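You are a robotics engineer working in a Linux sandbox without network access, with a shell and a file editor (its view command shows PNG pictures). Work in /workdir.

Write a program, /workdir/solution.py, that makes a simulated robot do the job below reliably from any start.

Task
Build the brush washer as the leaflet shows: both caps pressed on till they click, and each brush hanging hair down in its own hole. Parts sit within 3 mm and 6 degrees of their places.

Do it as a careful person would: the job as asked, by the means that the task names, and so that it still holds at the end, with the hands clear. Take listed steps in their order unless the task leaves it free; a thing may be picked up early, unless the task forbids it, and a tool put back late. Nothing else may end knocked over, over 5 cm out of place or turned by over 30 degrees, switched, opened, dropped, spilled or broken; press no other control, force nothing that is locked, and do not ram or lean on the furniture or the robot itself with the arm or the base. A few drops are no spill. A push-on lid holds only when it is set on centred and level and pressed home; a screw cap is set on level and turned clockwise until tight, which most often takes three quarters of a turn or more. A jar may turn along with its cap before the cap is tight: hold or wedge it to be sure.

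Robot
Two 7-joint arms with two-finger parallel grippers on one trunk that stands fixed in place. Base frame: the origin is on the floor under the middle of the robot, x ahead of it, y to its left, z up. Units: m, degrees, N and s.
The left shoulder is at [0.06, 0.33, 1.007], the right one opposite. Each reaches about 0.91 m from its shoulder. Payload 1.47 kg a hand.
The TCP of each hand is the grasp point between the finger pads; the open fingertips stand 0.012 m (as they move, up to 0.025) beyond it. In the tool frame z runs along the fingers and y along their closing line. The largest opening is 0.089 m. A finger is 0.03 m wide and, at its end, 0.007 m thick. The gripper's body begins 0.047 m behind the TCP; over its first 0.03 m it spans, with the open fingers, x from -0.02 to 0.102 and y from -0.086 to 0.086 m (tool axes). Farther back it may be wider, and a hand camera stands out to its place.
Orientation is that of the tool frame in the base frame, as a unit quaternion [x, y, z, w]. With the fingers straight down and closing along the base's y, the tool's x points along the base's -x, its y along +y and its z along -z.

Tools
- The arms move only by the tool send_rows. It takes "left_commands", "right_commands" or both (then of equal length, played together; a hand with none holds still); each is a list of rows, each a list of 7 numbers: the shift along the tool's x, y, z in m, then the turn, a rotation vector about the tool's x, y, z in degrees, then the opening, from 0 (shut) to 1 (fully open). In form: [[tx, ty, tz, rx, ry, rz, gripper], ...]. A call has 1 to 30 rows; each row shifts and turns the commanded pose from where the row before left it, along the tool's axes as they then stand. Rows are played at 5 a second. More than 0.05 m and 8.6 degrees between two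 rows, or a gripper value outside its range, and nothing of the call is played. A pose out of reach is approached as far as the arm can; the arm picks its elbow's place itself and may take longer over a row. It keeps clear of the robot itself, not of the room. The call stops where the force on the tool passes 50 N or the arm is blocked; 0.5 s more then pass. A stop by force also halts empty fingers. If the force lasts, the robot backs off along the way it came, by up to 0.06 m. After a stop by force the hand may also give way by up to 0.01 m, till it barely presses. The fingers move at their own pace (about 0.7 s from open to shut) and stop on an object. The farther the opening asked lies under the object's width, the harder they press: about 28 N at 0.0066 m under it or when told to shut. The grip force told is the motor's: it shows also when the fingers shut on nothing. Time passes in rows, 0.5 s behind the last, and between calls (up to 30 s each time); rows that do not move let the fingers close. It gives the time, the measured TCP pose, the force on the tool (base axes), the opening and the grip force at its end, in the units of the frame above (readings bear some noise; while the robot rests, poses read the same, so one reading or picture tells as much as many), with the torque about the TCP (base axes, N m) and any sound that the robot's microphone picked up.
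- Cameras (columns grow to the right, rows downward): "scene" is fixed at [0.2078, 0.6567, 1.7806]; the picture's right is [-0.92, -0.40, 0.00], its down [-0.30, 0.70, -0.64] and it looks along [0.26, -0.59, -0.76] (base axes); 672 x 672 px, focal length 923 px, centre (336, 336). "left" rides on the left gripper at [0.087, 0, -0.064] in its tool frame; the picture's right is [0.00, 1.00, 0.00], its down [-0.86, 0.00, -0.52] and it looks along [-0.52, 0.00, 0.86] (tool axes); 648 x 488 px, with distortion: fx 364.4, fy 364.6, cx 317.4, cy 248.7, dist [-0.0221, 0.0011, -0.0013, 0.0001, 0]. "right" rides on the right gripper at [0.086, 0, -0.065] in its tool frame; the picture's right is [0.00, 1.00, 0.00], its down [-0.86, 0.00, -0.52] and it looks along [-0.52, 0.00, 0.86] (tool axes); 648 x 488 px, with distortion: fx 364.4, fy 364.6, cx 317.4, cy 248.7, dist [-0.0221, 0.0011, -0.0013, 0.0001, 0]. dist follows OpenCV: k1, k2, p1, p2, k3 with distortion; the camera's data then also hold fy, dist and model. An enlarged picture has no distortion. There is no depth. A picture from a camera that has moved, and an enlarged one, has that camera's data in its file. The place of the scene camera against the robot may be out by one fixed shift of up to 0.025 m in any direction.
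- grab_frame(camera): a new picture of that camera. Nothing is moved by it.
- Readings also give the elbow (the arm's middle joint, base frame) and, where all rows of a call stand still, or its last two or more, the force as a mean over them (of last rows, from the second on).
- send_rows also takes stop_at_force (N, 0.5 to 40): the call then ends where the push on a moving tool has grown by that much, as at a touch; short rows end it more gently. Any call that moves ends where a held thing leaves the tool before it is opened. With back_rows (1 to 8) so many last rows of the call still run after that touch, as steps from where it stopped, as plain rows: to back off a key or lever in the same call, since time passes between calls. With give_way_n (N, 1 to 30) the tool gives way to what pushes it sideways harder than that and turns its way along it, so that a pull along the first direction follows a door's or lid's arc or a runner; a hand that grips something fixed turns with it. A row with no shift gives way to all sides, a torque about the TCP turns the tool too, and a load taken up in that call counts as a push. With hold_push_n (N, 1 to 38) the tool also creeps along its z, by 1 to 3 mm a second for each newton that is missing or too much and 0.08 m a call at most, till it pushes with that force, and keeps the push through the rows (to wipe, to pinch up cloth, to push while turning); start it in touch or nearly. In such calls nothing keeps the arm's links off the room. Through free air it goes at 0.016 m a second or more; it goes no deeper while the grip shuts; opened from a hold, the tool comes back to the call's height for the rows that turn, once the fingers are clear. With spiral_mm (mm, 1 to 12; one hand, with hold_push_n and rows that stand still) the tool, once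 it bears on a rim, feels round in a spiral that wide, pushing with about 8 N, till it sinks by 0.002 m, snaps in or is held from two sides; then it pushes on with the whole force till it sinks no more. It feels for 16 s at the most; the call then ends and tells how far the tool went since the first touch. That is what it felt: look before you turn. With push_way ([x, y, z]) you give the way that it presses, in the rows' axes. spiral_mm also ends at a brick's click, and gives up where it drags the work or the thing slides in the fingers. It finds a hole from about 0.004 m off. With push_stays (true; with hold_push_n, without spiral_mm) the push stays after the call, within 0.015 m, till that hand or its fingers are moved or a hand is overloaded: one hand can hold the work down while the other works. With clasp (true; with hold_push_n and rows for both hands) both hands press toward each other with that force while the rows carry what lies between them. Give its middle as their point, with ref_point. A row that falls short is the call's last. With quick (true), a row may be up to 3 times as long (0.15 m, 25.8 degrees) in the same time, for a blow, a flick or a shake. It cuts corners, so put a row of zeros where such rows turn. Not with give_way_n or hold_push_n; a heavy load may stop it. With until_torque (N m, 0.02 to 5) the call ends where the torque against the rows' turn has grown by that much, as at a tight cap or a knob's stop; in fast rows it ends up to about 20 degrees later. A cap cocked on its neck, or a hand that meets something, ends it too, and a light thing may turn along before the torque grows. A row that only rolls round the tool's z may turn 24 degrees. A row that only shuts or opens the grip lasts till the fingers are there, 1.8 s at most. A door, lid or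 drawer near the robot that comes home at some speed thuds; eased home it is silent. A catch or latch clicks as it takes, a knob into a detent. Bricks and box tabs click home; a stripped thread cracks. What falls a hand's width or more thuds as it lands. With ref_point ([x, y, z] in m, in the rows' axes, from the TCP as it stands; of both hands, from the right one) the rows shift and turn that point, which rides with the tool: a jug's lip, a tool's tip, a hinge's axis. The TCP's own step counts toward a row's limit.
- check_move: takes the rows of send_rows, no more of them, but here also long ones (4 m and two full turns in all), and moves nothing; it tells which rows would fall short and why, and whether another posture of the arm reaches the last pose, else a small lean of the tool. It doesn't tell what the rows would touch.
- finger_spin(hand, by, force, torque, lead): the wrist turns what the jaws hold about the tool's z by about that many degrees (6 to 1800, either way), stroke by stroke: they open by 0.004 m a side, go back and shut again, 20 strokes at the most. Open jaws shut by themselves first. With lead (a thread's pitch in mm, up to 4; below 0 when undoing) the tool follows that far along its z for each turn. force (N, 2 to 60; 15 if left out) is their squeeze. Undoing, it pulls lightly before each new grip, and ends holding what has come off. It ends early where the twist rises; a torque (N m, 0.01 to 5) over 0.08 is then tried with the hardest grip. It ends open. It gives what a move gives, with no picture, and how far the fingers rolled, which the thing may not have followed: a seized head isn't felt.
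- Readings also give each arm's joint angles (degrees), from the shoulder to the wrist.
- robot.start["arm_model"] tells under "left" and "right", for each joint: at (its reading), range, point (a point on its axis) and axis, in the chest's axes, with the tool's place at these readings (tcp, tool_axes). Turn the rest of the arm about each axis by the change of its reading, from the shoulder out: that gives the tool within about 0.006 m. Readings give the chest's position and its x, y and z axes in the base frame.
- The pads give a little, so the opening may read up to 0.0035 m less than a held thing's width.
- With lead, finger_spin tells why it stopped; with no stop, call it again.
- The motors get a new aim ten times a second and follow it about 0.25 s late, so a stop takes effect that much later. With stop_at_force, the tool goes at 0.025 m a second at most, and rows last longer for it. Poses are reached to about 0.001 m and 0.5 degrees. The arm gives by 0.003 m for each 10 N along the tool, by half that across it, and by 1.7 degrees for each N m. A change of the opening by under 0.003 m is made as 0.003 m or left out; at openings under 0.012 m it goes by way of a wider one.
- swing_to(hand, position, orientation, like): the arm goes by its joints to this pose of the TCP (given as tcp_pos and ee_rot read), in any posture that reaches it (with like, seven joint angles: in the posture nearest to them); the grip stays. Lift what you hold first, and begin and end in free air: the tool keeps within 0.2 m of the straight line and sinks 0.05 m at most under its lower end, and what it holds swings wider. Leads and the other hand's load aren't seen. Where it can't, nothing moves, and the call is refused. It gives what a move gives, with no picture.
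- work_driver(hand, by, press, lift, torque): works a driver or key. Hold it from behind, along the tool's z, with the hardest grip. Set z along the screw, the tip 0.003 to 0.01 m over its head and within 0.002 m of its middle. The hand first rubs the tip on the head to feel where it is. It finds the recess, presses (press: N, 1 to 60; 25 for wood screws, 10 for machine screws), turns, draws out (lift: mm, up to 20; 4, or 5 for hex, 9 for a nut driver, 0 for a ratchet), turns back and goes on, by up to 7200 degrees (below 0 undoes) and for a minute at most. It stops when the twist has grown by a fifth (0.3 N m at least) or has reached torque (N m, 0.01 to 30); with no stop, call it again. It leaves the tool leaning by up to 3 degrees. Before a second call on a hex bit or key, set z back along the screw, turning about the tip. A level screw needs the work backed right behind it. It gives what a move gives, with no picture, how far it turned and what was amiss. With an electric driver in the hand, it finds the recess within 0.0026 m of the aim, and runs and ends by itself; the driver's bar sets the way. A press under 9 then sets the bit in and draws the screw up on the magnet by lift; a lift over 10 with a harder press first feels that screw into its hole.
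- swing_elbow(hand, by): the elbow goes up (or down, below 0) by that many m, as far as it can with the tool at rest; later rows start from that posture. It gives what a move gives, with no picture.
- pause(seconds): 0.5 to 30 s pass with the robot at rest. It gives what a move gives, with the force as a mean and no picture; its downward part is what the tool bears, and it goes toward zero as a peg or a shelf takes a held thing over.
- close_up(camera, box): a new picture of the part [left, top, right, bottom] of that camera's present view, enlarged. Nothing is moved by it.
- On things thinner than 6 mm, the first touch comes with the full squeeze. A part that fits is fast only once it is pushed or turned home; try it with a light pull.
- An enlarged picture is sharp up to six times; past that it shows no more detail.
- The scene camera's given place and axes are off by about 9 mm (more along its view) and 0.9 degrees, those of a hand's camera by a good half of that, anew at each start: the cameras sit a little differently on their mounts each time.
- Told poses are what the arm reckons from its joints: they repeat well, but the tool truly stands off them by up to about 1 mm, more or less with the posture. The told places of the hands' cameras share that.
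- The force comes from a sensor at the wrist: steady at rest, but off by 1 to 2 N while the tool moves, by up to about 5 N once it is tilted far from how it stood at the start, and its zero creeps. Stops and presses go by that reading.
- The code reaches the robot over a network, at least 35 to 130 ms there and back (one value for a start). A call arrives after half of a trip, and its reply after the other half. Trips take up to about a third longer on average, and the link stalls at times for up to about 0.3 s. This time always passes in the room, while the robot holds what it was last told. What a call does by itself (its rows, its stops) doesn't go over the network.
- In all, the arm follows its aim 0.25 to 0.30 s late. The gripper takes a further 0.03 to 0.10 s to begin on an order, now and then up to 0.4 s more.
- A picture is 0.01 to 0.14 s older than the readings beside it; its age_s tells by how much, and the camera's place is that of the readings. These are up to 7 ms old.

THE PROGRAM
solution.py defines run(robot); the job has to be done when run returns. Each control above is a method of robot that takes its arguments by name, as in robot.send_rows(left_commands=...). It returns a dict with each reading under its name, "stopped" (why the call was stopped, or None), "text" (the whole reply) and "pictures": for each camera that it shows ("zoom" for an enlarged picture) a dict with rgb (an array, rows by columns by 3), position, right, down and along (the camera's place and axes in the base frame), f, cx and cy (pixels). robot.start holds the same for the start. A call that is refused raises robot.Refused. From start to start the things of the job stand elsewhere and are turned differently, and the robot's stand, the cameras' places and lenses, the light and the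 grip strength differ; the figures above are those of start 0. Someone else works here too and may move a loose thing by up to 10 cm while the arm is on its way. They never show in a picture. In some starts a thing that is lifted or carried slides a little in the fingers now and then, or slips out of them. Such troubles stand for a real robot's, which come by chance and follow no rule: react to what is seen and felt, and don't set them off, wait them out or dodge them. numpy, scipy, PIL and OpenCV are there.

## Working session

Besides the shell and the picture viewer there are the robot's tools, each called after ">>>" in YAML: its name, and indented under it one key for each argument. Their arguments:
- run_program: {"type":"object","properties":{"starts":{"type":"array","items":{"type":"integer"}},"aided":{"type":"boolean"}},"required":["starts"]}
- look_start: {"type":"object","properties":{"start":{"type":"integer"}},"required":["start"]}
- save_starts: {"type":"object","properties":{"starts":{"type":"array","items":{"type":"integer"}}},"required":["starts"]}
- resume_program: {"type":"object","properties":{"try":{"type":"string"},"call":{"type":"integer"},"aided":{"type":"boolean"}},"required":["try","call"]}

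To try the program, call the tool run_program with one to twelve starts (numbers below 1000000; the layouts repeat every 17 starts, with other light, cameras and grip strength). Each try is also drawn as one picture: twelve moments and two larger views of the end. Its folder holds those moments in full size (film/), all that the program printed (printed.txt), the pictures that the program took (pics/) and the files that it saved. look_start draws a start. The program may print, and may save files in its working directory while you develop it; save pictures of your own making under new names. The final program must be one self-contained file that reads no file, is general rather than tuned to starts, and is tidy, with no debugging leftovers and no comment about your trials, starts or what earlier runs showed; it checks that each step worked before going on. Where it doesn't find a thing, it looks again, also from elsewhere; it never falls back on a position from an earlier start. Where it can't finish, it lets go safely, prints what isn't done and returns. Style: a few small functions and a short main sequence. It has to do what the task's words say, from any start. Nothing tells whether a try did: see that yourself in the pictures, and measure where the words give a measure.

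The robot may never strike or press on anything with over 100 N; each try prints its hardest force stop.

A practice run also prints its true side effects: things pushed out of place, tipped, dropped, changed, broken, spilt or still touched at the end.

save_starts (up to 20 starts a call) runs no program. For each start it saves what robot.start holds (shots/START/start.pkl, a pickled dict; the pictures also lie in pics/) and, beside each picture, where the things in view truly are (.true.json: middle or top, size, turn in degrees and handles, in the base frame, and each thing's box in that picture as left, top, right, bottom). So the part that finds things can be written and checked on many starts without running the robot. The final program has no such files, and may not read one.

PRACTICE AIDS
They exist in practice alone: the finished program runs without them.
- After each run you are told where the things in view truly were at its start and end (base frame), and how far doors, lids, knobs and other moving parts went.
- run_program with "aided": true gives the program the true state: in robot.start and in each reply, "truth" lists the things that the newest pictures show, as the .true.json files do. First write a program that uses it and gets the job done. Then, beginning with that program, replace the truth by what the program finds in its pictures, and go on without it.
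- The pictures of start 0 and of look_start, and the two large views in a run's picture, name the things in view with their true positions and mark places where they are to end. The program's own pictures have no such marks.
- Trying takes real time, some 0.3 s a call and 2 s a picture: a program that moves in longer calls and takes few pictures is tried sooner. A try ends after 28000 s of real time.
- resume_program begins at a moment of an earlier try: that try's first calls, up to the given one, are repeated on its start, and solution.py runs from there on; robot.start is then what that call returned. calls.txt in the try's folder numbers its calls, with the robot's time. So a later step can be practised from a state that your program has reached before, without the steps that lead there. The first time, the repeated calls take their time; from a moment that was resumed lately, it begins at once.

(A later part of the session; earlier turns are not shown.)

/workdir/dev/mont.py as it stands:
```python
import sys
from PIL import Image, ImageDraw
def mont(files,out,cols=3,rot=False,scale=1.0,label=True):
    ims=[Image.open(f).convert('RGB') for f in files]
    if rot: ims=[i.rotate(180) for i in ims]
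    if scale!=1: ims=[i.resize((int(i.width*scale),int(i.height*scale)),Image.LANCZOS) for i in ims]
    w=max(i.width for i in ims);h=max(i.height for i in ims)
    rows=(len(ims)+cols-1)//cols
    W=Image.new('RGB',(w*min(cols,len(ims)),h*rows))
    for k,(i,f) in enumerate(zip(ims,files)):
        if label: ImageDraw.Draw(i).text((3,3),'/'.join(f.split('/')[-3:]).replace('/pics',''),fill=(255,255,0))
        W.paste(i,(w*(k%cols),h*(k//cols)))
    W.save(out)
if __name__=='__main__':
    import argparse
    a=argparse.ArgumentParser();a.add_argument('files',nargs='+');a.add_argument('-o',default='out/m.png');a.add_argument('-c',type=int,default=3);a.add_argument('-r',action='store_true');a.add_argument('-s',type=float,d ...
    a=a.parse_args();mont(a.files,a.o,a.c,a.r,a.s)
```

```bash
cd /workdir && sed -n 420,840p solution.py
```

```text
            + along[:, None, None] * np.arange(-2, 3)[:, None])
    profile = view.sample(grid).mean(2)
    slope = length(profile[:, 2:] - profile[:, :-2], axis=2) / 2
    before, here, after, steps = slope[:, :-2], slope[:, 1:-1], slope[:, 2:], steps[2:-2]
    strength = np.where((here >= before) & (here > after), here ** 2 / (here ** 2 + view.faint ** 2), 0)
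    offsets = steps + 0.5 * (after - before) / np.maximum(2 * here - before - after, 1e-6)
    merit = strength * np.exp(-2 * np.minimum(offsets / reach, 3) ** 2)
    best = np.arange(len(points)), merit.argmax(1)
    normals = unit(np.cross(tangents, points - view.eye))
    pixels_per_metre = ((view.pixels(points + normals * 1e-4) - pixels) * across).sum(1) / 1e-4
    return normals, np.clip(offsets[best], -reach - 1, reach + 1) / pixels_per_metre, merit[best]


def fit(body, view, others, slack, pivot=None, reaches=(5, 4, 3, 3, 2, 2)):
    """Shifts and turns the body (slack: mm and degrees along the base's axes) onto the picture's edges.

    Returns the share of its edges that the picture then shows, in the direction where that is least."""
    slack = np.r_[np.array(slack[:3]) * MM, np.radians(slack[3:])] + 1e-7
    anchor = np.zeros(3) if pivot is None else put(inverse(body.pose), pivot)
    own_points, own_tangents = outline(body, view, others)
    if len(own_points) < 12:
        return 0
    total = np.zeros(6)
    for reach in reaches:
        points, pivot = put(body.pose, own_points), put(body.pose, anchor)
        normals, gaps, weights = match(view, points, own_tangents @ body.pose[:3, :3].T, reach)
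        rows = np.hstack([normals, np.cross(points - pivot, normals)])
        noise = np.hypot(0.5 * view.depth(points) / view.focal, 0.1 * MM)
        weighted = rows.T * weights / noise ** 2 * 30 / len(points)
        step = np.linalg.solve(weighted @ rows + np.diag(slack ** -2), weighted @ gaps - total / slack ** 2)
        body.pose, total = moved(body.pose, step[:3], np.degrees(step[3:]), pivot), total + step
    shares = (normals @ view.camera[:3, :2] @ [np.cos(COMPASS), np.sin(COMPASS)]) ** 4 + 1e-6
    return (weights @ shares / shares.sum(0)).min()


def grid(view, point, reach, pitch, axes=np.eye(3)):
    """Shifts in the plane of the first two axes, so many pixels apart."""
    step = pitch * view.depth(point) / view.focal
    steps = np.arange(-(reach // step), reach // step + 1) * step
    return np.stack(np.meshgrid(steps, steps), -1).reshape(-1, 2) @ axes[:, :2].T


def scan(thing, view, others, frames, shifts, paint=None):
    """Scores the thing in each frame (rows) under each shift (columns)."""
    points, tangents = (values[::len(values) // 120 + 1] for values in outline(thing, view, others))
    scores = np.zeros((len(frames), len(shifts)))
    for score, frame in zip(scores, frames):
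        score[:] = 1 if paint is None else view.read(paint, replace(thing, pose=frame).spots, shifts).mean(1)
        score[score < 0.6] = 0
        u, v = unit(view.pixels(put(frame, points + tangents * 1e-4)) - view.pixels(put(frame, points))).T
        grain = view.read(view.grain, put(frame, points), shifts[score > 0])
        score[score > 0] *= np.tensordot(grain, np.float32([v * v - u * u, -2 * u * v]).T) / max(len(u), 1)
    return scores


def peak(scores):
    return np.unravel_index(scores.argmax(), scores.shape)


@dataclass
class Play:
    """How a thing may differ from its guessed pose: what is tried, and the slack of the fit."""
    slack: tuple
    turns: tuple
    lifts: tuple = (0,)


YAWS = [(0, 0, angle) for angle in (0, -1.5, 1.5, -3, 3)]
RESTING = Play((5, 5, 0, 0, 0, 5), YAWS)
STANDING = Play((5, 5, 0, 2, 2, 0), list(product((0, -2, 2), (0, -2, 2), (0,))))
LEANING = Play((0.4, 0.4, 0.3, 2, 2, 0), YAWS[:1])
FREE = Play((8, 8, 8, 1.5, 1.5, 3), YAWS, range(-24, 25, 4))
HELD = Play((4, 0.7, 3, 0.5, 5, 0.5), [(0, angle, 0) for angle in (0, -2, 2, -4, 4, -7, 7)], (0, -3, 3, -6, 6))


def snap(thing, view, others, reach, play):
    """Moves a thing to where it fits the picture best. Returns it at that pose, and how well it fits.

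    A fallen thing may lie close by others whose edges mislead the scan, so each of its turns gets a fit."""
    pivot, plane = (10 * MM * UP, view.camera[:3, :3]) if play is HELD else (thing.spots[0], np.eye(3))
    shifts = grid(view, thing.spots[0], reach, 2.5, plane)
    frames = [moved(thing.pose, 0, turned, pivot) for turned in play.turns]
    scores = scan(thing, view, others, frames, shifts) * (1 - 0.1 * length(shifts, axis=1) / reach)
    trials = []
    for row in range(len(frames)) if thing.fallen and not thing.built else peak(scores)[:1]:
        shift = shifts[scores[row].argmax()]
        frame, centre = moved(frames[row], shift), pivot + shift
        if play is LEANING:
            frame, centre = moved(thing.pose, 0, np.degrees(np.cross(UP, shift) / 0.15)), thing.pose[:3, 3]
        trial = replace(thing, pose=frame)
        trials.append((trial, fit(trial, view, others, play.slack, centre)))
    return max(trials, key=itemgetter(1))


def locate(thing, view, others, reach=12 * MM, play=None):
    """Finds a thing near its pose. Returns it at the new pose, and how well it fits."""
    if play is None:
        play = RESTING if thing.shape is not POST or thing.pose[2, 2] < 0.9 else LEANING if thing.built else STANDING
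    guesses = [replace(thing, pose=raised(thing.pose, lift * MM)) for lift in play.lifts]
    trials = [snap(guess, view, others, reach, play) for guess in guesses]
    best = np.argmax([score * (1 - 0.01 * abs(lift)) for (_, score), lift in zip(trials, play.lifts)])
    return max(snap(trials[best][0], view, others, 5 * MM, play), trials[best], key=itemgetter(1))


def fit_all(thing, views, slack):
    """Fits a thing to views from several sides, each with what hides it. Returns it at that pose, and the score."""
    thing = replace(thing)
    scores = [fit(thing, view, others, slack, thing.middle) for view, others in views * 3]
    return thing, np.mean(scores[-len(views):])


def triangulate(thing, views):
    """The same for a thing that may lie askew on top of others."""
    across = unit(thing.pose[:3, 1] * (1, 1, 0))
    turns = np.array(list(product(range(-16, 17, 8), range(-24, 25, 3), (-2.5, 0, 2.5))))
    frames = [moved(thing.pose, 0, turned, thing.middle) for turned in turns @ [np.cross(across, UP), across, UP]]
    shifts = np.array(list(product(range(-14, 15, 2), range(-14, 15, 2), range(-12, 37, 3)))) * MM
    scores = sum(scan(thing, view, others, frames, shifts) for view, others in views)
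    row, best = peak(scores * (1 - 0.004 * length(turns, axis=1))[:, None])
    return fit_all(replace(thing, pose=moved(frames[row], shifts[best])), views, (2, 2, 2, 2, 2, 2))


def search(thing, view, others, middle, floor):
    """Looks for a resting thing round a point of the table. Returns the likely finds, the best first."""
    finds, paint = [], view.likeness(thing.colour, 1.2 if thing.fallen else 0.6)
    for frame, yaws in thing.rests if thing.fallen else thing.rests[:1]:
        offset = middle - replace(thing, pose=frame).spots[0]
        trial = replace(thing, pose=moved(frame, (*offset[:2], TABLE + 3 * MM)))
        pivot = trial.spots[0]
        shifts = grid(view, pivot, 0.2, 2)
        shifts = shifts[(length(shifts, axis=1) < 0.2) & (view.read(paint, pivot[None], shifts)[:, 0] > 0.5)]
        frames = [moved(trial.pose, 0, (0, 0, yaw), pivot) for yaw in yaws]
        scores = scan(trial, view, [], frames, shifts, paint)
        for _ in range(8 if len(shifts) else 0):
            row, best = peak(scores)
            lift = floor(pivot + shifts[best]) - TABLE - 3 * MM
            guess = replace(thing, pose=moved(frames[row], shifts[best] + lift * UP))
            if in_sight(guess.spots, view, others).mean() > 0.5:
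                finds.append(locate(guess, view, others, reach=5 * MM))
            scores[:, length(shifts - shifts[best], axis=1) < 0.015] = 0
    return [find for find, score in sorted(finds, key=lambda find: -find[1]) if score > 0.2][:10]


# ---------------------------------------------------------------- an arm

WIDE = 0.0888
SQUEEZE = 0.004
REACH = 0.645
ABOVE_ALL = TABLE + 0.27
HOME_JOINTS = [-126.3, 73.8, 137.7, 137.3, -55.3, 77.9, 24.9]


class Mishap(Exception):
    """A step that did not work."""


def camera_pose(picture):
    axes = np.column_stack([picture["right"], picture["down"], picture["along"]])
    return pose(picture["position"], Rotation.from_matrix(axes).as_matrix())


class Arm:
    def __init__(self, robot, side):
        self.robot, self.side, self.reading = robot, side, robot.start
        sign = 1 if side == "left" else -1
        self.shoulder = np.array(robot.start["chest position"]) + (0.06, 0.33 * sign, 0)
        self.home = pose(self.shoulder + (0.36, 0.12 * sign, 0.093), leaning(0, 31))
        self.sample = robot.start["pictures"][side]
        self.mount, self.mount_error = inverse(self.tool) @ camera_pose(self.sample), np.eye(4)
        self.opening, self.load, self.clicked = WIDE, None, False

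    def sense(self, name):
        return np.array(self.reading[f"{self.side}_{name}"])

    @property
    def tool(self):
        return pose(self.sense("tcp_pos"), Rotation.from_quat(self.sense("ee_rot")).as_matrix())

    def bodies(self, tool):
        """The hand and what it holds, with the tool at this pose."""
        if self.load is None:
            return [Body(hand_shape(self.opening), tool)]
        return [Body(hand_shape(self.load.width), tool), replace(self.load, pose=tool @ self.load.pose)]

    def room(self, tool, things):
        """How far the hand and its load are from the things, with the tool at this pose."""
        return gaps([*self.bodies(tool), Body(CAMERA, tool)], things).min()

    def stretch(self, tool):
        """How far the arm has to reach for this pose."""
        wrist = (put(tool, (0, 0, -0.247)) - self.shoulder) @ tool[:3, :3]
        return np.hypot(wrist[2], length(wrist[:2]) - 0.076)

    def strain(self, tool):
        """How awkward this pose is for the arm."""
        easy = leaning(bearing(tool[:3, 3] - self.shoulder), 0)
        twist = np.degrees(np.arccos(np.clip(tool[:3, 1] @ easy[:, 1], -1, 1)))
        return (max(self.stretch(tool) - 0.59, 0) / 0.015) ** 2 + (twist / 40) ** 2 + (tool[2, 1] / 0.04) ** 2

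    def drawn_in(self, tool):
        """The pose, moved toward the shoulder till it is well within reach."""
        while self.stretch(tool) > REACH - 0.01:
            tool = moved(tool, 0.004 * unit((self.shoulder - tool[:3, 3]) * (1, 1, 0.3)))
        return tool

    def rows(self, poses):
        steps = [inverse(a) @ b for a, b in pairwise(poses)]
        return [[*step[:3, 3].tolist(), *angles(step).tolist(), self.opening / WIDE] for step in steps]

    def can_pass(self, *stops):
        reply = self.robot.check_move(**{f"{self.side}_commands": self.rows([self.tool, *stops])})
        return not any("fall short" in key for key in reply)

    def send(self, rows, **options):
        """Plays the rows. Returns whether they ran to their end."""
        for first in range(0, len(rows), 30):
            self.reading = self.robot.send_rows(**{f"{self.side}_commands": rows[first:first + 30]}, **options)
            self.clicked |= "snap" in self.reading["text"] or "click" in self.reading["text"]
            if self.load and self.sense("grip_width") < self.load.width - SQUEEZE:
                lost, self.load = self.load, None
                lost.pose, lost.fallen, lost.opening = self.tool @ lost.pose, True, lost.width + 0.008
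                raise Mishap(f"the {lost.name} slipped out of the fingers")
            if self.reading["stopped"]:
                return False
        return True

    def go(self, *stops, pace=0.04):
        """Goes through the poses; on a long way down toward the table, slowly and ready to stop at a touch."""
        poses = [self.tool] + [step for leg in pairwise([self.tool, *stops]) for step in between(*leg, pace)[1:]]
        guard = {"stop_at_force": 12} if stops[-1][2, 3] < min(self.tool[2, 3] - 0.016, ABOVE_ALL) else {}
        if not self.send(self.rows(poses), **guard):
            raise Mishap(f"the {self.side} arm was stopped: {self.reading['stopped']}")

    def lift(self, height, pace=0.04):
        goal = raised(self.tool, height)
        self.go(self.drawn_in(goal) if height > 0.04 else goal, pace=pace)

    def toward(self, tool, point):
        """The present pose, shifted so that a point of the load, or else the TCP, is where that pose has it."""
        point = put(self.load.pose, point) if self.load else np.zeros(3)
        return moved(self.tool, put(tool, point) - put(self.tool, point))

    def sink(self, tool, steps, point=(0, 0, 0)):
        """Comes down to a pose in short steps (mm), each of which takes out the sideways error.

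        Returns whether the way was free."""
        for step in steps:
            self.go(self.toward(raised(tool, step * MM), point))
            if self.sense("force")[2] > 8:
                return False
        return True

    def feel(self, tool, point=(0, 0, 0), force=4):
        """Goes toward a pose till the hand meets something. Returns whether it got there."""
        return self.send(self.rows(between(self.tool, self.toward(tool, point), 0.005)), stop_at_force=force)

    def set_fingers(self, opening):
        self.opening = opening
        self.send(self.rows([self.tool] * 2))

    def swing(self, joints):
        model = self.robot.start["arm_model"][self.side]
        tool = pose(model["tcp"], np.transpose(model["tool_axes"]))
        for angle, at, point, axis in reversed(list(zip(joints, model["at"], model["point"], model["axis"]))):
            tool = moved(tool, 0, (angle - at) * unit(np.array(axis)), np.array(point))
        place, axes = tool[:3, 3] + self.robot.start["chest position"], Rotation.from_matrix(tool[:3, :3])
        self.reading = self.robot.swing_to(hand=self.side, position=place.tolist(), like=joints.tolist(),
                                           orientation=axes.as_quat().tolist())

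    def unwind(self):
        """Brings the joints to the posture from which every move begins, in stages if need be."""
        for stages in (1, 3):
            if abs(self.sense("joint angles") - HOME_JOINTS).max() > 15:
                with suppress(self.robot.Refused):
                    for joints in np.linspace(self.sense("joint angles"), HOME_JOINTS, stages + 1)[1:]:
                        self.swing(joints)

    def over(self, point, distance, heading=0, tilt=31):
        """The tool pose from which the camera looks at a point."""
        axes = leaning(bearing(point - self.shoulder) + heading, tilt)
        return self.drawn_in(pose(point - axes @ put(self.mount, distance * UP), axes))

    def lens(self, tool):
        return Lens(self.sample, tool @ self.mount @ self.mount_error)

    def vantage(self, tool, points, things):
        """The free pose nearest to this one from which the camera sees the points past the hand and its load."""
        shifts = np.array(list(product(np.linspace(-0.2, 0, 11), np.linspace(-0.2, 0.2, 21), (0, 0.04))))
        for shift in sorted(shifts, key=lambda shift: length(shift * (2, 1, 1))):
            trial = moved(tool, shift)
            lens = self.lens(trial)
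            if (self.stretch(trial) < REACH - 0.01 and lens.shows(points, 60).all()
                    and in_sight(points, lens, self.bodies(trial)).all() and self.room(trial, things) > 0.008):
                return trial
        raise Mishap(f"the {self.side} camera has no clear view")

    def look(self, points=None, margin=0.02):
        """A new picture: the whole view, or enlarged round some points."""
        self.reading = self.robot.pause(seconds=0.5)
        lens = self.lens(self.tool)
        middle = half = lens.size / 2
        if points is not None:
            pixels = np.clip(lens.pixels(points), 0, lens.size)
            scale = lens.focal / max(lens.depth(points).mean(), 0.03)
            wanted = np.maximum(np.ptp(pixels, axis=0) / 2 + margin * scale, 0.04 * scale)
            half = half * np.clip((wanted / half).max(), 0.2, 1)
            middle = np.clip((pixels.min(0) + pixels.max(0)) / 2, half, lens.size - half)
        box = np.r_[middle - half, middle + half].round().astype(int).tolist()
        picture = self.robot.close_up(camera=self.side, box=box)["pictures"]["zoom"]
        return View(picture, camera_pose(picture) @ self.mount_error)


# ---------------------------------------------------------------- the bench: what is where, and the way there

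STILL_THERE, PROMISING, FOUND, SURE = 0.28, 0.34, 0.4, 0.7
OUTLOOKS = np.array(list(product((0.48, 0.64), np.linspace(-0.44, 0.44, 5), (TABLE,))))


class Bench:
    def __init__(self, robot):
        self.arms = [Arm(robot, "left"), Arm(robot, "right")]
        self.base, self.trays, self.parts = kit()
        self.troubles = Mishap, robot.Refused

    def things(self, but=None):
        """All whose pose is known and that no hand holds."""
        held = [arm.load for arm in self.arms]
        return [thing for thing in (self.base, *self.trays, *self.parts)
                if thing.pose is not None and thing is not but and thing not in held]

    def floor(self, point):
        decks = [(self.base, 12 * MM)] + [(tray, 4 * MM) for tray in self.trays]
        return TABLE + max([0] + [deck for thing, deck in decks if thing.pose is not None and thing.is_under(point)])

    def update(self, thing, frame):
        if thing is self.base:
            for part in self.parts:
                if part.built:
                    part.pose = frame @ inverse(thing.pose) @ part.pose
        thing.pose = frame

    def place(self, thing):
        return self.base.pose @ thing.seat

    def nearest_arm(self, point):
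        return min(self.arms, key=lambda arm: length(arm.shoulder - point))

    def covers(self, arm, thing):
        """All that may hide a thing from this arm's camera."""
        return arm.bodies(arm.tool) + self.things(but=thing)

    def travel(self, arm, goal, margin=0.02):
        """Goes up, across and down, as high as it takes to pass everything."""
        start, things = arm.tool, self.things()
        for height in max(start[2, 3], goal[2, 3]) + np.arange(0, 0.3, 0.015):
            ends = [arm.drawn_in(raised(end, height - end[2, 3])) for end in (start, goal)]
            if all(arm.room(tool, things) > margin for tool in between(*ends, 0.03, 15)):
                if min(arm.room(tool, things) for tool in between(ends[1], goal, 0.01)) < -1 * MM:
                    break
                arm.go(*ends)
                return arm.go(goal)
        raise Mishap(f"the {arm.side} arm has no free way")

    def go_home(self, arm):
        self.travel(arm, arm.home)
        arm.unwind()

    def sight(self, arm, thing, points=None):
        """Takes a close look at a thing, and at the base if it is built onto that. Returns whether it is there."""
        view = arm.look(thing.points if points is None else points)
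        for each in (self.base, thing) if thing.built else (thing,):
            guess = replace(each, pose=self.place(each)) if each.built else each
            found, score = locate(guess, view, self.covers(arm, each), 0.006 if thing.built else 0.012)
            if score > STILL_THERE:
                self.update(each, found.pose)
        return score > STILL_THERE

    def expect(self, arm, thing, points=None):
        if not self.sight(arm, thing, points):
            raise Mishap(f"the {thing.name} is not where it should be")

    def identify(self, arm, thing, guesses, examine):
        """Takes the best of the guesses for the thing. Returns whether that is good enough."""
        best, top = None, FOUND
        for guess in guesses:
            found, score = examine(self, arm, thing, guess)
            if score > top:
                best, top = found, score
            if top > SURE:
                break
        if best:
            self.update(thing, best.pose)
        return bool(best)

    def look_for(self, arm, things, near, examine):
        """Looks for things round a point. Returns those that are not there."""
        spot = np.array([*near[:2], TABLE])
        self.travel(arm, arm.over(spot, 0.42))
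        view, hand, missing = arm.look(), arm.bodies(arm.tool), []
        for thing in things:
            floor = self.floor if isinstance(thing, Part) else lambda point: TABLE
            guesses = search(thing, view, hand + self.things(but=thing), spot, floor)
            if not self.identify(arm, thing, guesses, examine):
                missing.append(thing)
        return missing

    def find(self, arm, things, near, examine):
        """Looks for things round a point, and then from other places over the table."""
        outlooks = OUTLOOKS[abs(OUTLOOKS - arm.shoulder)[:, 1] < 0.6]
        for spot in [near, *sorted(outlooks, key=lambda spot: length(spot - near))]:
            things = self.look_for(arm, things, spot, examine)
            if not things:
                return
        raise Mishap(f"the {things[0].name} is nowhere to be seen")


def examine_resting(bench, arm, thing, guess):
    """Takes a close look at what may be the thing. Returns it as seen, and how well it fits."""
    return locate(guess, arm.look(guess.points), bench.covers(arm, thing))
```

```bash
cd /workdir && sed -n 840,1257p solution.py
```

```text
def examine_fallen(bench, arm, thing, guess):
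    """The same for a thing that may lie askew or on something; where it is promising, looks from two more sides."""
    outlook, views = arm.tool, [(arm.look(guess.points, 0.04), bench.covers(arm, thing))]
    resting, score = locate(guess, *views[0])
    askew, other_score = locate(guess, *views[0], 0.02, FREE)
    if max(score, other_score) < PROMISING:
        return resting, score
    for heading in (-50, 50):
        bench.travel(arm, arm.over(askew.middle, 0.43, heading, 55))
        views.append((arm.look(askew.points, 0.08), bench.covers(arm, thing)))
    bench.travel(arm, outlook)
    ways_round = [replace(askew, pose=moved(askew.pose, 0, (0, 0, yaw), askew.middle)) for yaw in (0, 180)]
    return max(fit_all(resting, views, RESTING.slack), *(triangulate(way, views) for way in ways_round),
               key=itemgetter(1))


def calibrate(bench, arm, base, guess):
    """Works out how the camera sits on the hand, from views of the base. Returns that, and whether they agree."""
    seen = []
    for aside, *angle in ((0.1, 0.32), (-0.1, 0.32), (0, 0.32, 40, 40), (0, 0.32, -40, 40), (0, 0.23)):
        bench.travel(arm, arm.over(guess.pose[:3, 3] + (0, aside, 0), *angle))
        view = arm.look(guess.points, 0.03)
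        found, score = locate(guess, view, arm.bodies(arm.tool), 0.02, FREE)
        if score < STILL_THERE:
            return guess, False
        fit(found, view, arm.bodies(arm.tool), FREE.slack)
        seen.append((view.camera @ inverse(arm.mount_error), inverse(view.camera) @ found.pose))

    def solution(x):
        return pose(x[:3] * MM, turn(*x[3:6])), pose((*x[6:8] * MM, TABLE), turn(0, 0, x[8]))

    def misfit(x):
        error, true = solution(x)
        misses = [inverse(true) @ camera @ error @ relative for camera, relative in seen]
        return np.r_[x[:3] / (4, 4, 8), x[3:6] / 0.5,
                     np.ravel([np.r_[miss[:3, 3] / (0.5 * MM), angles(miss) / (0.2, 0.2, 0.12)] for miss in misses])]

    best = least_squares(misfit, np.r_[np.zeros(6), guess.pose[:2, 3] / MM, bearing(guess.pose[:, 0])])
    if abs(best.fun).max() > 6:
        return guess, False
    arm.mount_error, frame = solution(best.x)
    return replace(base, pose=frame), True


def survey(bench):
    """Calibrates both hand cameras and finds the base, the trays and the parts."""
    for arm in bench.arms:
        arm.unwind()
    for arm, tray, side in zip(bench.arms, bench.trays, (1, -1)):
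        middle = OUTLOOKS.mean(0) if bench.base.pose is None else bench.base.pose[:3, 3]
        bench.find(arm, [bench.base], middle, calibrate)
        bench.find(arm, [tray], bench.base.pose[:3, 3] + (0, 0.26 * side, 0), examine_resting)
        parts = [part for part in bench.parts if (part.shape in (RAIL, BRUSH)) == (side < 0)]
        bench.find(arm, parts, tray.pose[:3, 3], examine_resting)
        bench.go_home(arm)


# ---------------------------------------------------------------- moving a part

def crowding(bench, part, tool):
    """How close the open hand comes to other things on its way down to this pose."""
    hand, things = [hand_shape(part.opening), CAMERA], bench.things(but=part)
    near = gaps([Body(shape, raised(tool, up)) for shape in hand for up in (0, 0.025, 0.05, 0.075, 0.1)], things)
    return np.exp(-near.clip(-0.01) / (3 * MM)).sum() / 10 + 100 * (near.min() < -1 * MM)


def easiest(bench, arm, part, grip, frame, turns, above):
    """Cost, turn and tool pose of the best ways to hold a part in this frame."""
    tools = [frame @ turned @ inverse(grip) for turned in turns]
    costs = [(max(arm.strain(tool), arm.strain(raised(tool, above))), index) for index, tool in enumerate(tools)
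             if max(arm.stretch(tool), arm.stretch(raised(tool, above))) < REACH and tool[2, 2] < 0.1]
    return [(cost + crowding(bench, part, tools[index]), turns[index], tools[index])
            for cost, index in sorted(costs)[:12 if part.mishaps else 6] if cost < 40]


def plan(bench, part):
    """Chooses the arm, the grip, and how the hand is turned when it takes the part and when it sets it."""
    options, turns = [], [turned @ roll for turned in part.symmetry for roll in part.rolls]
    for arm, (rank, grip) in product(bench.arms, enumerate(part.grips)):
        rank += 15 * sum(grip is blocked for blocked in part.blocked)
        takes = easiest(bench, arm, part, grip, part.pose, turns, 0.02)
        sets = easiest(bench, arm, part, grip, bench.place(part), part.symmetry, part.stroke + 0.005) if takes else []
        for (taking, take, start), (setting, put_on, goal) in product(takes, sets):
            cost = taking + setting + rank + (length(angles(goal @ inverse(start))) / 70) ** 2
            options.append((cost, arm, grip, take, put_on, start, goal))
    options = sorted((option for option in options if option[0] < 100), key=itemgetter(0))[:12]
    tried = part.mishaps // 2
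    for _, arm, grip, take, put_on, start, goal in options[tried:] + options[:tried]:
        high = [arm.drawn_in(raised(tool, 0.1)) for tool in (start, goal)]
        if arm.can_pass(high[0], start, *high, goal):
            part.seat = part.seat @ put_on
            return arm, grip, take
    raise Mishap(f"no hand can reach the {part.name}")


def descend(arm, part, tool):
    """Lowers the open fingers round a part; a fallen one's height is less sure. Returns whether they got there."""
    arm.go(raised(tool, 0.024))
    arm.sink(tool, [18])
    if not arm.feel(raised(tool, -2 * MM if part.fallen else 0)):
        arm.lift(0.7 * MM)
    return arm.tool[2, 3] < tool[2, 3] + 5 * MM


def pick(bench, arm, part, grip, take):
    """Looks at the part twice on the way down, grips it and lifts it off; a blocked hand is tipped to the robot."""
    def grasp(height=0, roll=0):
        return raised(part.pose @ take @ pose(axes=turn(0, 0, roll)) @ inverse(grip), height)

    arm.opening = part.opening
    bench.travel(arm, arm.drawn_in(grasp(0.1)))
    bench.expect(arm, part)
    arm.go(arm.drawn_in(grasp(0.07)), grasp(0.03))
    bench.expect(arm, part)
    for tool in grasp(), min(grasp(roll=9), grasp(roll=-9), key=lambda tool: tool[0, 3]):
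        if descend(arm, part, tool):
            break
    else:
        part.blocked += (grip,)
        raise Mishap(f"the fingers do not get down to the {part.name}")
    arm.set_fingers(0)
    if abs(arm.sense("grip_width") - part.width) > SQUEEZE:
        raise Mishap(f"the fingers missed the {part.name}")
    held = inverse(arm.tool) @ tool @ grip
    part.origin, arm.load = arm.tool @ held, part
    part.pose = moved(held, (0, -put(held, put(inverse(grip), (0, 0, 0.01)))[1], 0))
    arm.lift(0.02, pace=0.015)


def back_out(bench, arm):
    """Draws a part that has fallen under the rail out from there, along its length."""
    part, rails = arm.load, [each for each in bench.parts if each.shape is RAIL and each.built]
    for far in np.arange(0, 0.2, 0.02):
        shift = far * part.origin[:3, 2] * (1, 1, 0)
        way_up = [Body(part.shape, moved(part.origin, shift + up * UP)) for up in np.arange(0.02, 0.2, 0.01)]
        if gaps(way_up, rails).min() > 0.008:
            break
    if far and not arm.feel(moved(arm.tool, shift)):
        raise Mishap(f"the {part.name} is caught under the rail")
    part.origin = moved(part.origin, shift)


def measure_grip(arm):
    """Looks at how the part sits between the fingers, and whether it has slid down between them."""
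    part = arm.load
    view = arm.look(arm.bodies(arm.tool)[1].points, 0.01)
    view.camera = inverse(arm.tool) @ view.camera
    for slide, least in ((0, STILL_THERE), (0.02, FOUND), (0.01, FOUND)):
        guess = replace(part, pose=part.pose @ pose(-slide * UP))
        found, score = locate(guess, view, arm.bodies(pose())[:1], 6 * MM, HELD)
        if score > least:
            part.pose = found.pose
            return


def aim(bench, arm, mouth):
    """Looks at what takes this point of the held part. Returns where the two have to meet."""
    part = arm.load
    for _ in range(2):
        frame = raised(bench.place(part), part.stroke)
        point = put(frame, mouth)
        taker = min(part.on, key=lambda thing: length(thing.pose[:2, 3] - point[:2]))
        ring = np.array([put(turned, (part.shape.points[:, 1].max() + 0.006, 0, 0)) for turned in spins(45)])
        above = raised(frame, 0.025) @ inverse(part.pose)
        bench.travel(arm, arm.vantage(above, np.vstack([point, point + ring]), bench.things()))
        if bench.sight(arm, taker, point + ring * (1 if taker.shape is POST else 2)):
            return put(taker.pose @ inverse(taker.seat) @ raised(part.seat, part.stroke), mouth)
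        bench.find(arm, [bench.base], bench.base.pose[:3, 3], examine_resting)
    taker.built = False
    raise Mishap(f"the {taker.name} is not in its place")


def enter(bench, arm, nudge):
    """Brings the held part onto what takes it, mouth by mouth. Returns whether it went down to its place."""
    part = arm.load
    targets = [aim(bench, arm, mouth) + nudge for mouth in part.mouths]
    measure_grip(arm)
    place = bench.place(part)
    tipped = place @ pose(axes=turn(0, 3 * np.sign(part.mouths[0][0]), 0))
    for mouth, target in zip(part.mouths, targets):
        tool = moved(tipped, target - put(tipped, mouth)) @ inverse(part.pose)
        if mouth is part.mouths[0]:
            bench.travel(arm, raised(tool, 0.012), margin=0.005)
        if not (arm.sink(tool, (8, 5, 2) if mouth is part.mouths[0] else (3, 2), mouth)
                and arm.feel(raised(tool, -min(0.006, part.stroke / 2)), mouth)):
            return False
    tool = raised(tool, -part.stroke) if part.shape is BRUSH else moved(place, nudge) @ inverse(part.pose)
    if part.on[0] is not bench.base:
        arm.go(raised(tool, arm.tool[2, 3] - tool[2, 3]))
    doubt = max(0.004, part.stroke / 4)
    for height in (0.009, 0.006, 0.003, -doubt) if part.stroke > 0.03 else (-doubt,):
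        if not arm.feel(raised(tool, height), part.neck):
            break
    return arm.tool[2, 3] - tool[2, 3] < doubt


def insert(bench, arm):
    for nudge in ((0, 0), (0, 0), (1.3, 0), (-1.3, 0), (0, 1.3), (0, -1.3)):
        if enter(bench, arm, np.array([*nudge, 0]) * MM):
            return
        arm.lift(0.03, pace=0.01)
    raise Mishap(f"the {arm.load.name} does not go in")


def release(arm):
    part, arm.load = arm.load, None
    part.pose = arm.tool @ part.pose
    arm.set_fingers(part.opening)
    arm.go(raised(arm.tool, 0.02), arm.drawn_in(raised(arm.tool, 0.075)))


def in_place(bench, arm, part):
    """Looks at the part's place at a slant. Returns whether it is there."""
    bench.travel(arm, arm.over(put(bench.place(part), (0, 0, 0.03)), 0.38, tilt=50))
    part.built, part.pose = True, bench.place(part)
    part.built = bench.sight(arm, part)
    return part.built


def put_on(bench, part):
    arm, grip, take = plan(bench, part)
    pick(bench, arm, part, grip, take)
    back_out(bench, arm)
    insert(bench, arm)
    release(arm)
    arm.set_fingers(WIDE)
    if not in_place(bench, arm, part):
        part.fallen = True
        raise Mishap(f"the {part.name} did not stay in its place")
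    bench.go_home(arm)


# ---------------------------------------------------------------- pressing the caps and righting the posts

POKES = [grip(tilt, (0, 0, 16), (-15, 0, 25)) for tilt in (33, 45)]
RAIL_ENDS = [grip(32, (-72, 0, 2), (-14, 0, 24.4))]


def best_hold(bench, part, grips):
    """The arm that gets at a built part most easily in one of these grips, and the tool's pose in the part's frame."""
    ways = [(cost, arm, tool) for arm, grip in product(bench.arms, grips)
            for cost, _, tool in easiest(bench, arm, part, grip, part.pose, part.symmetry, 0.06)]
    if not ways:
        raise Mishap(f"no hand can reach the {part.name}")
    _, arm, tool = min(ways, key=itemgetter(0))
    return arm, inverse(part.pose) @ tool


def push_till_click(arm):
    """Pushes down harder and harder till a click is heard or the arm stops, and eases off again."""
    with suppress(Mishap):
        for _ in range(16):
            if not arm.clicked and arm.sense("force")[2] < 42:
                arm.lift(-0.004)
    for _ in range(8):
        if arm.sense("force")[2] > 4:
            arm.lift(min(arm.sense("force")[2] / 1200, 0.012))


def press_home(bench, cap):
    """Presses a cap on with the shut fingertips."""
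    arm, hold = best_hold(bench, cap, POKES)
    guess, arm.opening = cap.pose, cap.opening
    bench.travel(arm, raised(guess @ hold, 0.06))
    bench.expect(arm, cap)
    tool = moved(guess @ hold, (cap.pose - guess)[:3, 3])
    arm.set_fingers(0)
    arm.go(raised(tool, 0.02))
    arm.sink(tool, [10])
    arm.feel(raised(tool, -0.004))
    push_till_click(arm)
    arm.lift(0.06)
    arm.set_fingers(WIDE)
    bench.go_home(arm)
    if not arm.clicked:
        raise Mishap("the cap does not click")


def leans(bench, arm, rail, caps):
    """Looks at the caps and the base from above. Returns how far each cap is from its place."""
    bench.travel(arm, arm.over(rail.pose[:3, 3], 0.28))
    for cap in caps:
        bench.expect(arm, cap, np.vstack([bench.base.points, cap.points]))
    return [(cap.pose - bench.place(cap))[:3, 3] for cap in caps]


def reseat(bench, arm, rail, hold, offset):
    """Lifts the rail a little, so that the posts hang from it, and sets it down right over its place."""
    goal, arm.opening = bench.place(rail) @ hold, rail.opening + 0.004
    start = moved(goal, offset)
    bench.travel(arm, raised(start, 0.03), margin=0.005)
    arm.sink(start, (14, 5))
    arm.feel(start)
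    arm.set_fingers(0)
    arm.feel(raised(arm.tool, 0.004))
    for _ in range(2):
        arm.go(raised(goal, 0.004))
    arm.feel(goal)
    arm.set_fingers(rail.opening + 0.004)
    arm.lift(0.06)
    arm.set_fingers(WIDE)


def straighten(bench):
    """The posts have play in their sockets; sees to it that they stand upright."""
    rail, *caps = [part for part in bench.parts if part.shape in (RAIL, CAP)]
    rail.pose = bench.place(rail)
    arm, hold = best_hold(bench, rail, RAIL_ENDS)
    for limit in np.linspace(1, 2.2, 9) * MM:
        offsets = leans(bench, arm, rail, caps)
        if length(offsets, axis=1).max() < limit:
            return bench.go_home(arm)
        reseat(bench, arm, rail, hold, np.mean(offsets, axis=0))
    raise Mishap("the posts may still lean")


# ---------------------------------------------------------------- the job

def carry_back(bench, arm):
    tool = arm.load.origin @ inverse(arm.load.pose)
    bench.travel(arm, raised(tool, 0.04), margin=0.04)
    arm.sink(tool, (34, 30))


def set_down(arm):
    if arm.opening == 0 and arm.sense("grip_width") > SQUEEZE:
        arm.feel(raised(arm.tool, TABLE - arm.tool[2, 3]))


def withdraw(bench, arm):
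    if arm.load:
        release(arm)
    elif arm.opening == 0:
        arm.set_fingers(min(arm.sense("grip_width") + 0.01, WIDE))
    if length(arm.tool[:3, 3] - arm.home[:3, 3]) > 0.01:
        arm.lift(max(1 - arm.tool[2, 3], 0))
        arm.set_fingers(WIDE)
        bench.go_home(arm)


def let_go(bench):
    """Sets down what a hand still holds, if possible where it came from, and brings both hands home."""
    for arm in bench.arms:
        with suppress(*bench.troubles):
            if arm.load:
                carry_back(bench, arm)
        with suppress(*bench.troubles):
            set_down(arm)
        with suppress(*bench.troubles):
            withdraw(bench, arm)


def check_tray(bench, arm):
    """Looks at the tray on this arm's side and, if that has been moved, for the parts that lay on it."""
    tray = bench.trays[bench.arms.index(arm)]
    parts = [part for part in bench.parts if tray.is_under(part.middle) and not part.fallen]
    before = tray.middle
    bench.look_for(arm, [tray], before, examine_resting)
    if length(tray.middle - before) > 5 * MM:
        bench.look_for(arm, parts, tray.middle, examine_resting)


def relocate(bench, part):
    """Finds out where a part is after a mishap: in its place, or somewhere round where it was last."""
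    near = part.pose[:3, 3]
    arm = bench.nearest_arm(near)
    if length((near - bench.place(part)[:3, 3])[:2]) > 0.06 or not in_place(bench, arm, part):
        check_tray(bench, arm)
        bench.find(arm, [part], near, examine_fallen if part.fallen else examine_resting)
    bench.go_home(arm)


def build(bench, part):
    """Puts a part on; after a mishap, finds it anew and tries again."""
    for arm in bench.arms:
        arm.clicked = False
    while part.mishaps < 6:
        try:
            for taker in part.on:
                if taker is not bench.base and not taker.built:
                    taker.mishaps, taker.fallen = taker.mishaps + 1, True
                    build(bench, taker)
            if part.mishaps:
                relocate(bench, part)
            if not part.built:
                put_on(bench, part)
            if part.shape is CAP and not any(arm.clicked for arm in bench.arms):
                press_home(bench, part)
            return
        except bench.troubles as trouble:
            print(f"Trying again: {trouble}.")
            part.mishaps += 1
            part.fallen |= part.mishaps > 1
            let_go(bench)
    part.built = False
    raise Mishap(f"the {part.name} could not be put on")


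def inspect(bench):
    """Takes a last look at the parts; the caps vouch for the rail and the posts beneath them."""
    arm = bench.nearest_arm(bench.base.pose[:3, 3])
    if not all([in_place(bench, arm, part) for part in bench.parts if part.shape not in (POST, RAIL)]):
        raise Mishap("not every part is seen in its place")
    bench.go_home(arm)


def run(robot):
    bench = Bench(robot)
    try:
        survey(bench)
        for part in bench.parts:
            build(bench, part)
        straighten(bench)
        inspect(bench)
    except bench.troubles as trouble:
        print(f"Stopped: {trouble}. Not done:", [part.name for part in bench.parts if not part.built])
        let_go(bench)
```

View /workdir/runs/059_start211/film.png

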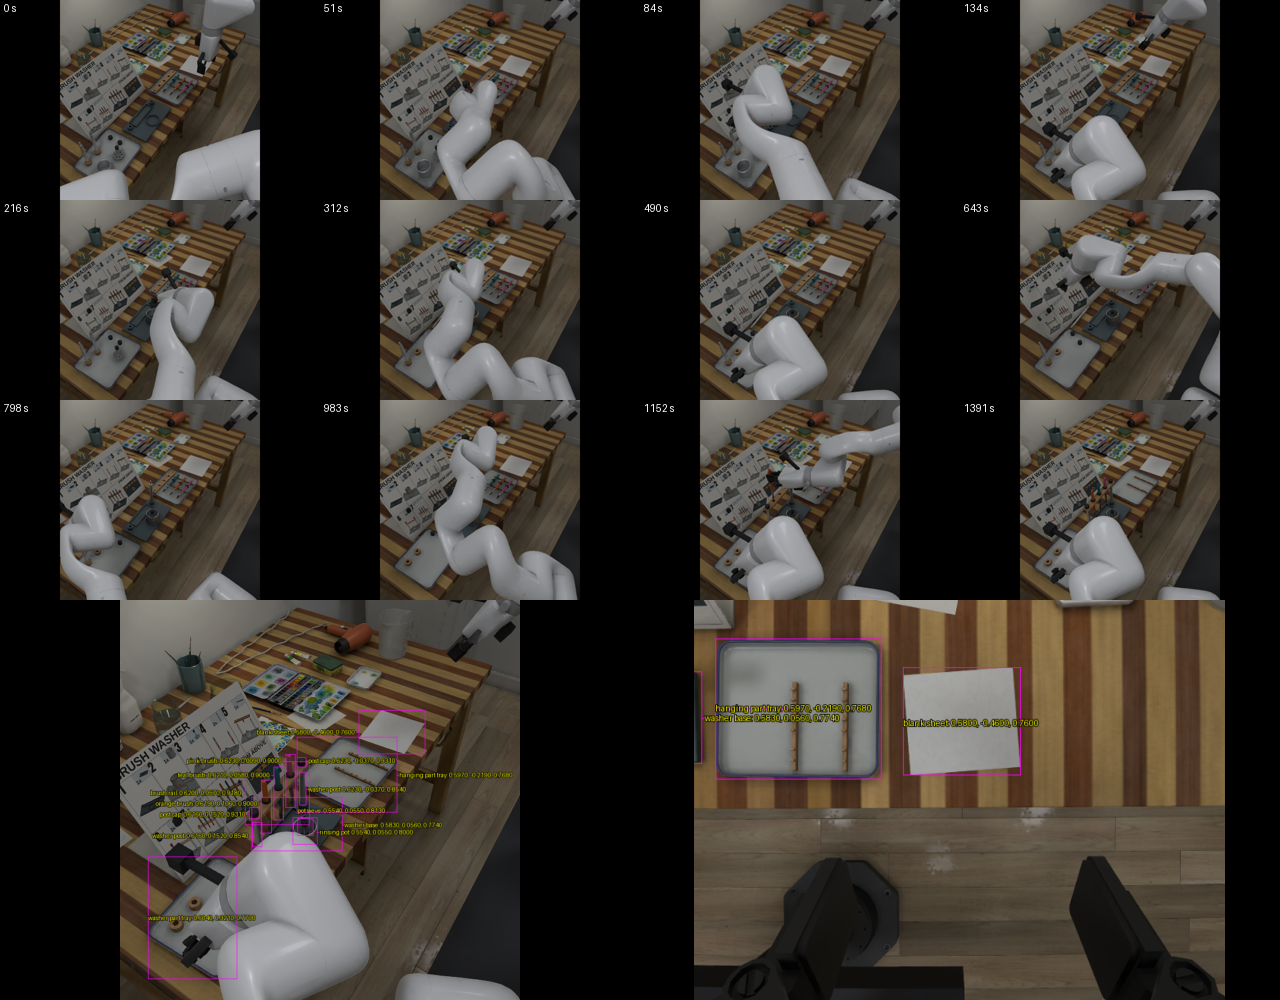

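```bash
cd /workdir && python3 dev/mont.py $(for s in $(seq 209 220); do ls runs/059_start$s/pics/*.png | tail -8 | head -1; done) -c 4 -s 0.55 -o out/b.png; python3 dev/mont.py $(for s in $(seq 209 220); do ls runs/059_start$s/pics/*.png | tail -2 | head -1; done) -c 4 -s 0.55 -o out/c.png; cat dev/x204.py | head -30
```

```text
_sv1 = survey
def survey(bench):
    _sv1(bench); p = bench.parts[3]
    p.mishaps, p.fallen, p.opening = 1, True, p.width + .008
    p.pose = pose((.653, .113, .80))
```

View /workdir/out/b.png

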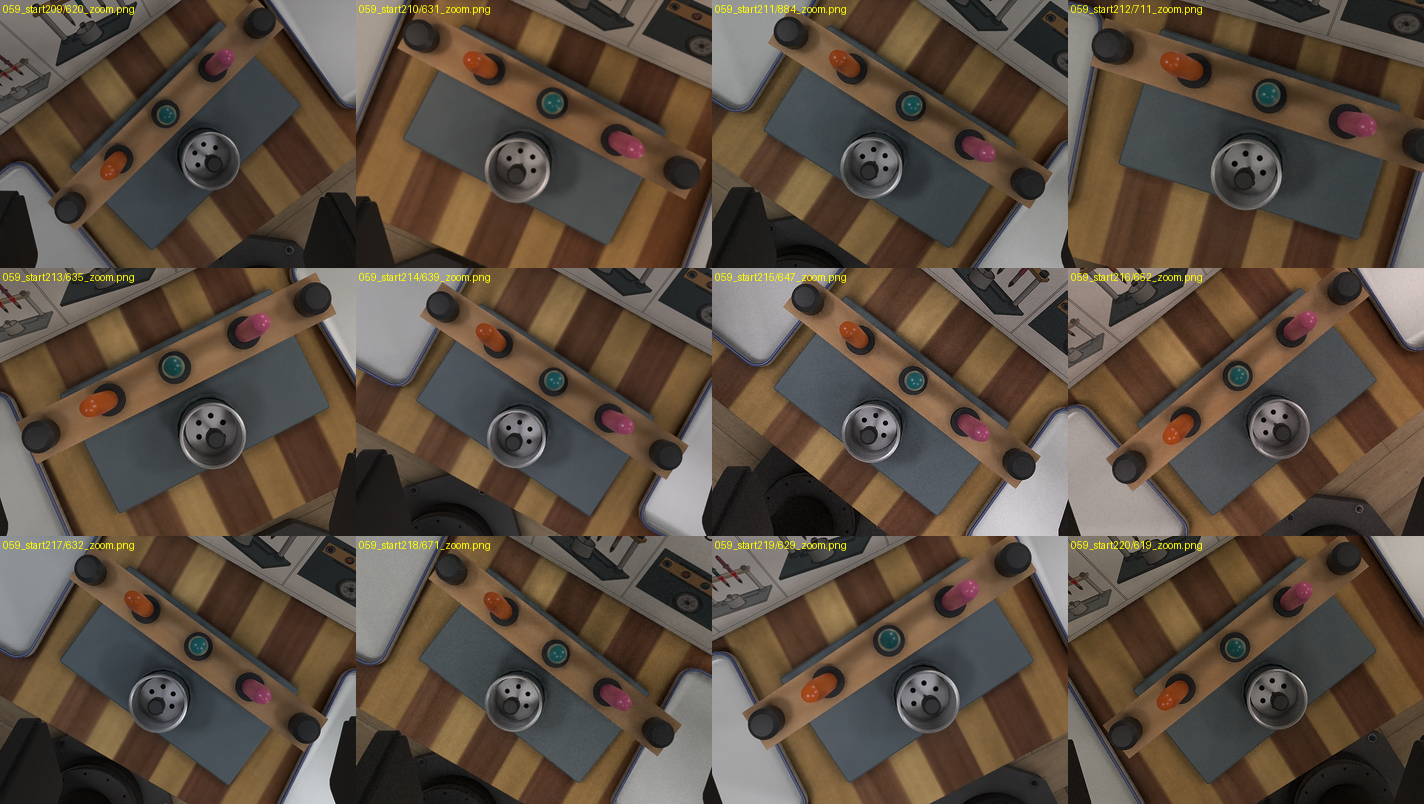

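View /workdir/out/c.png

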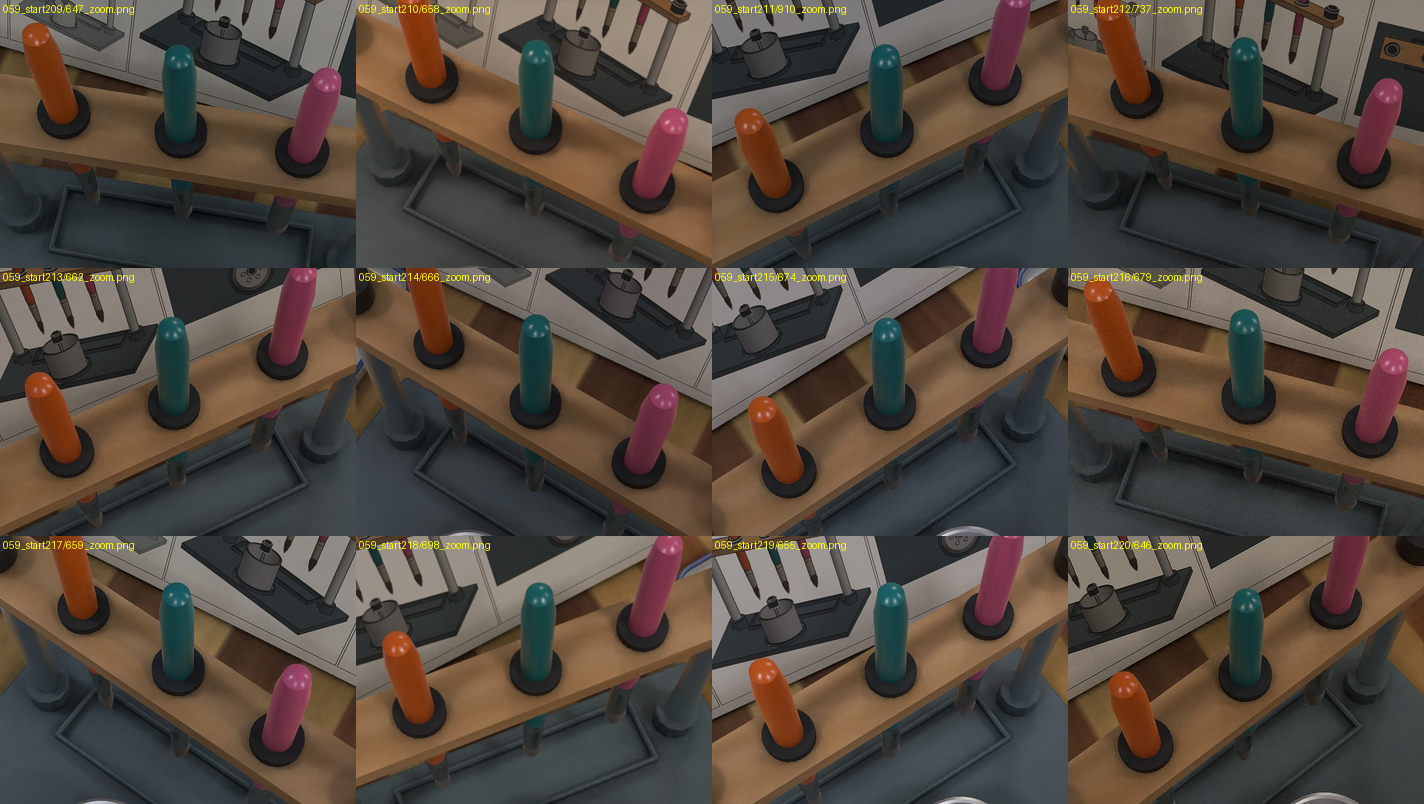

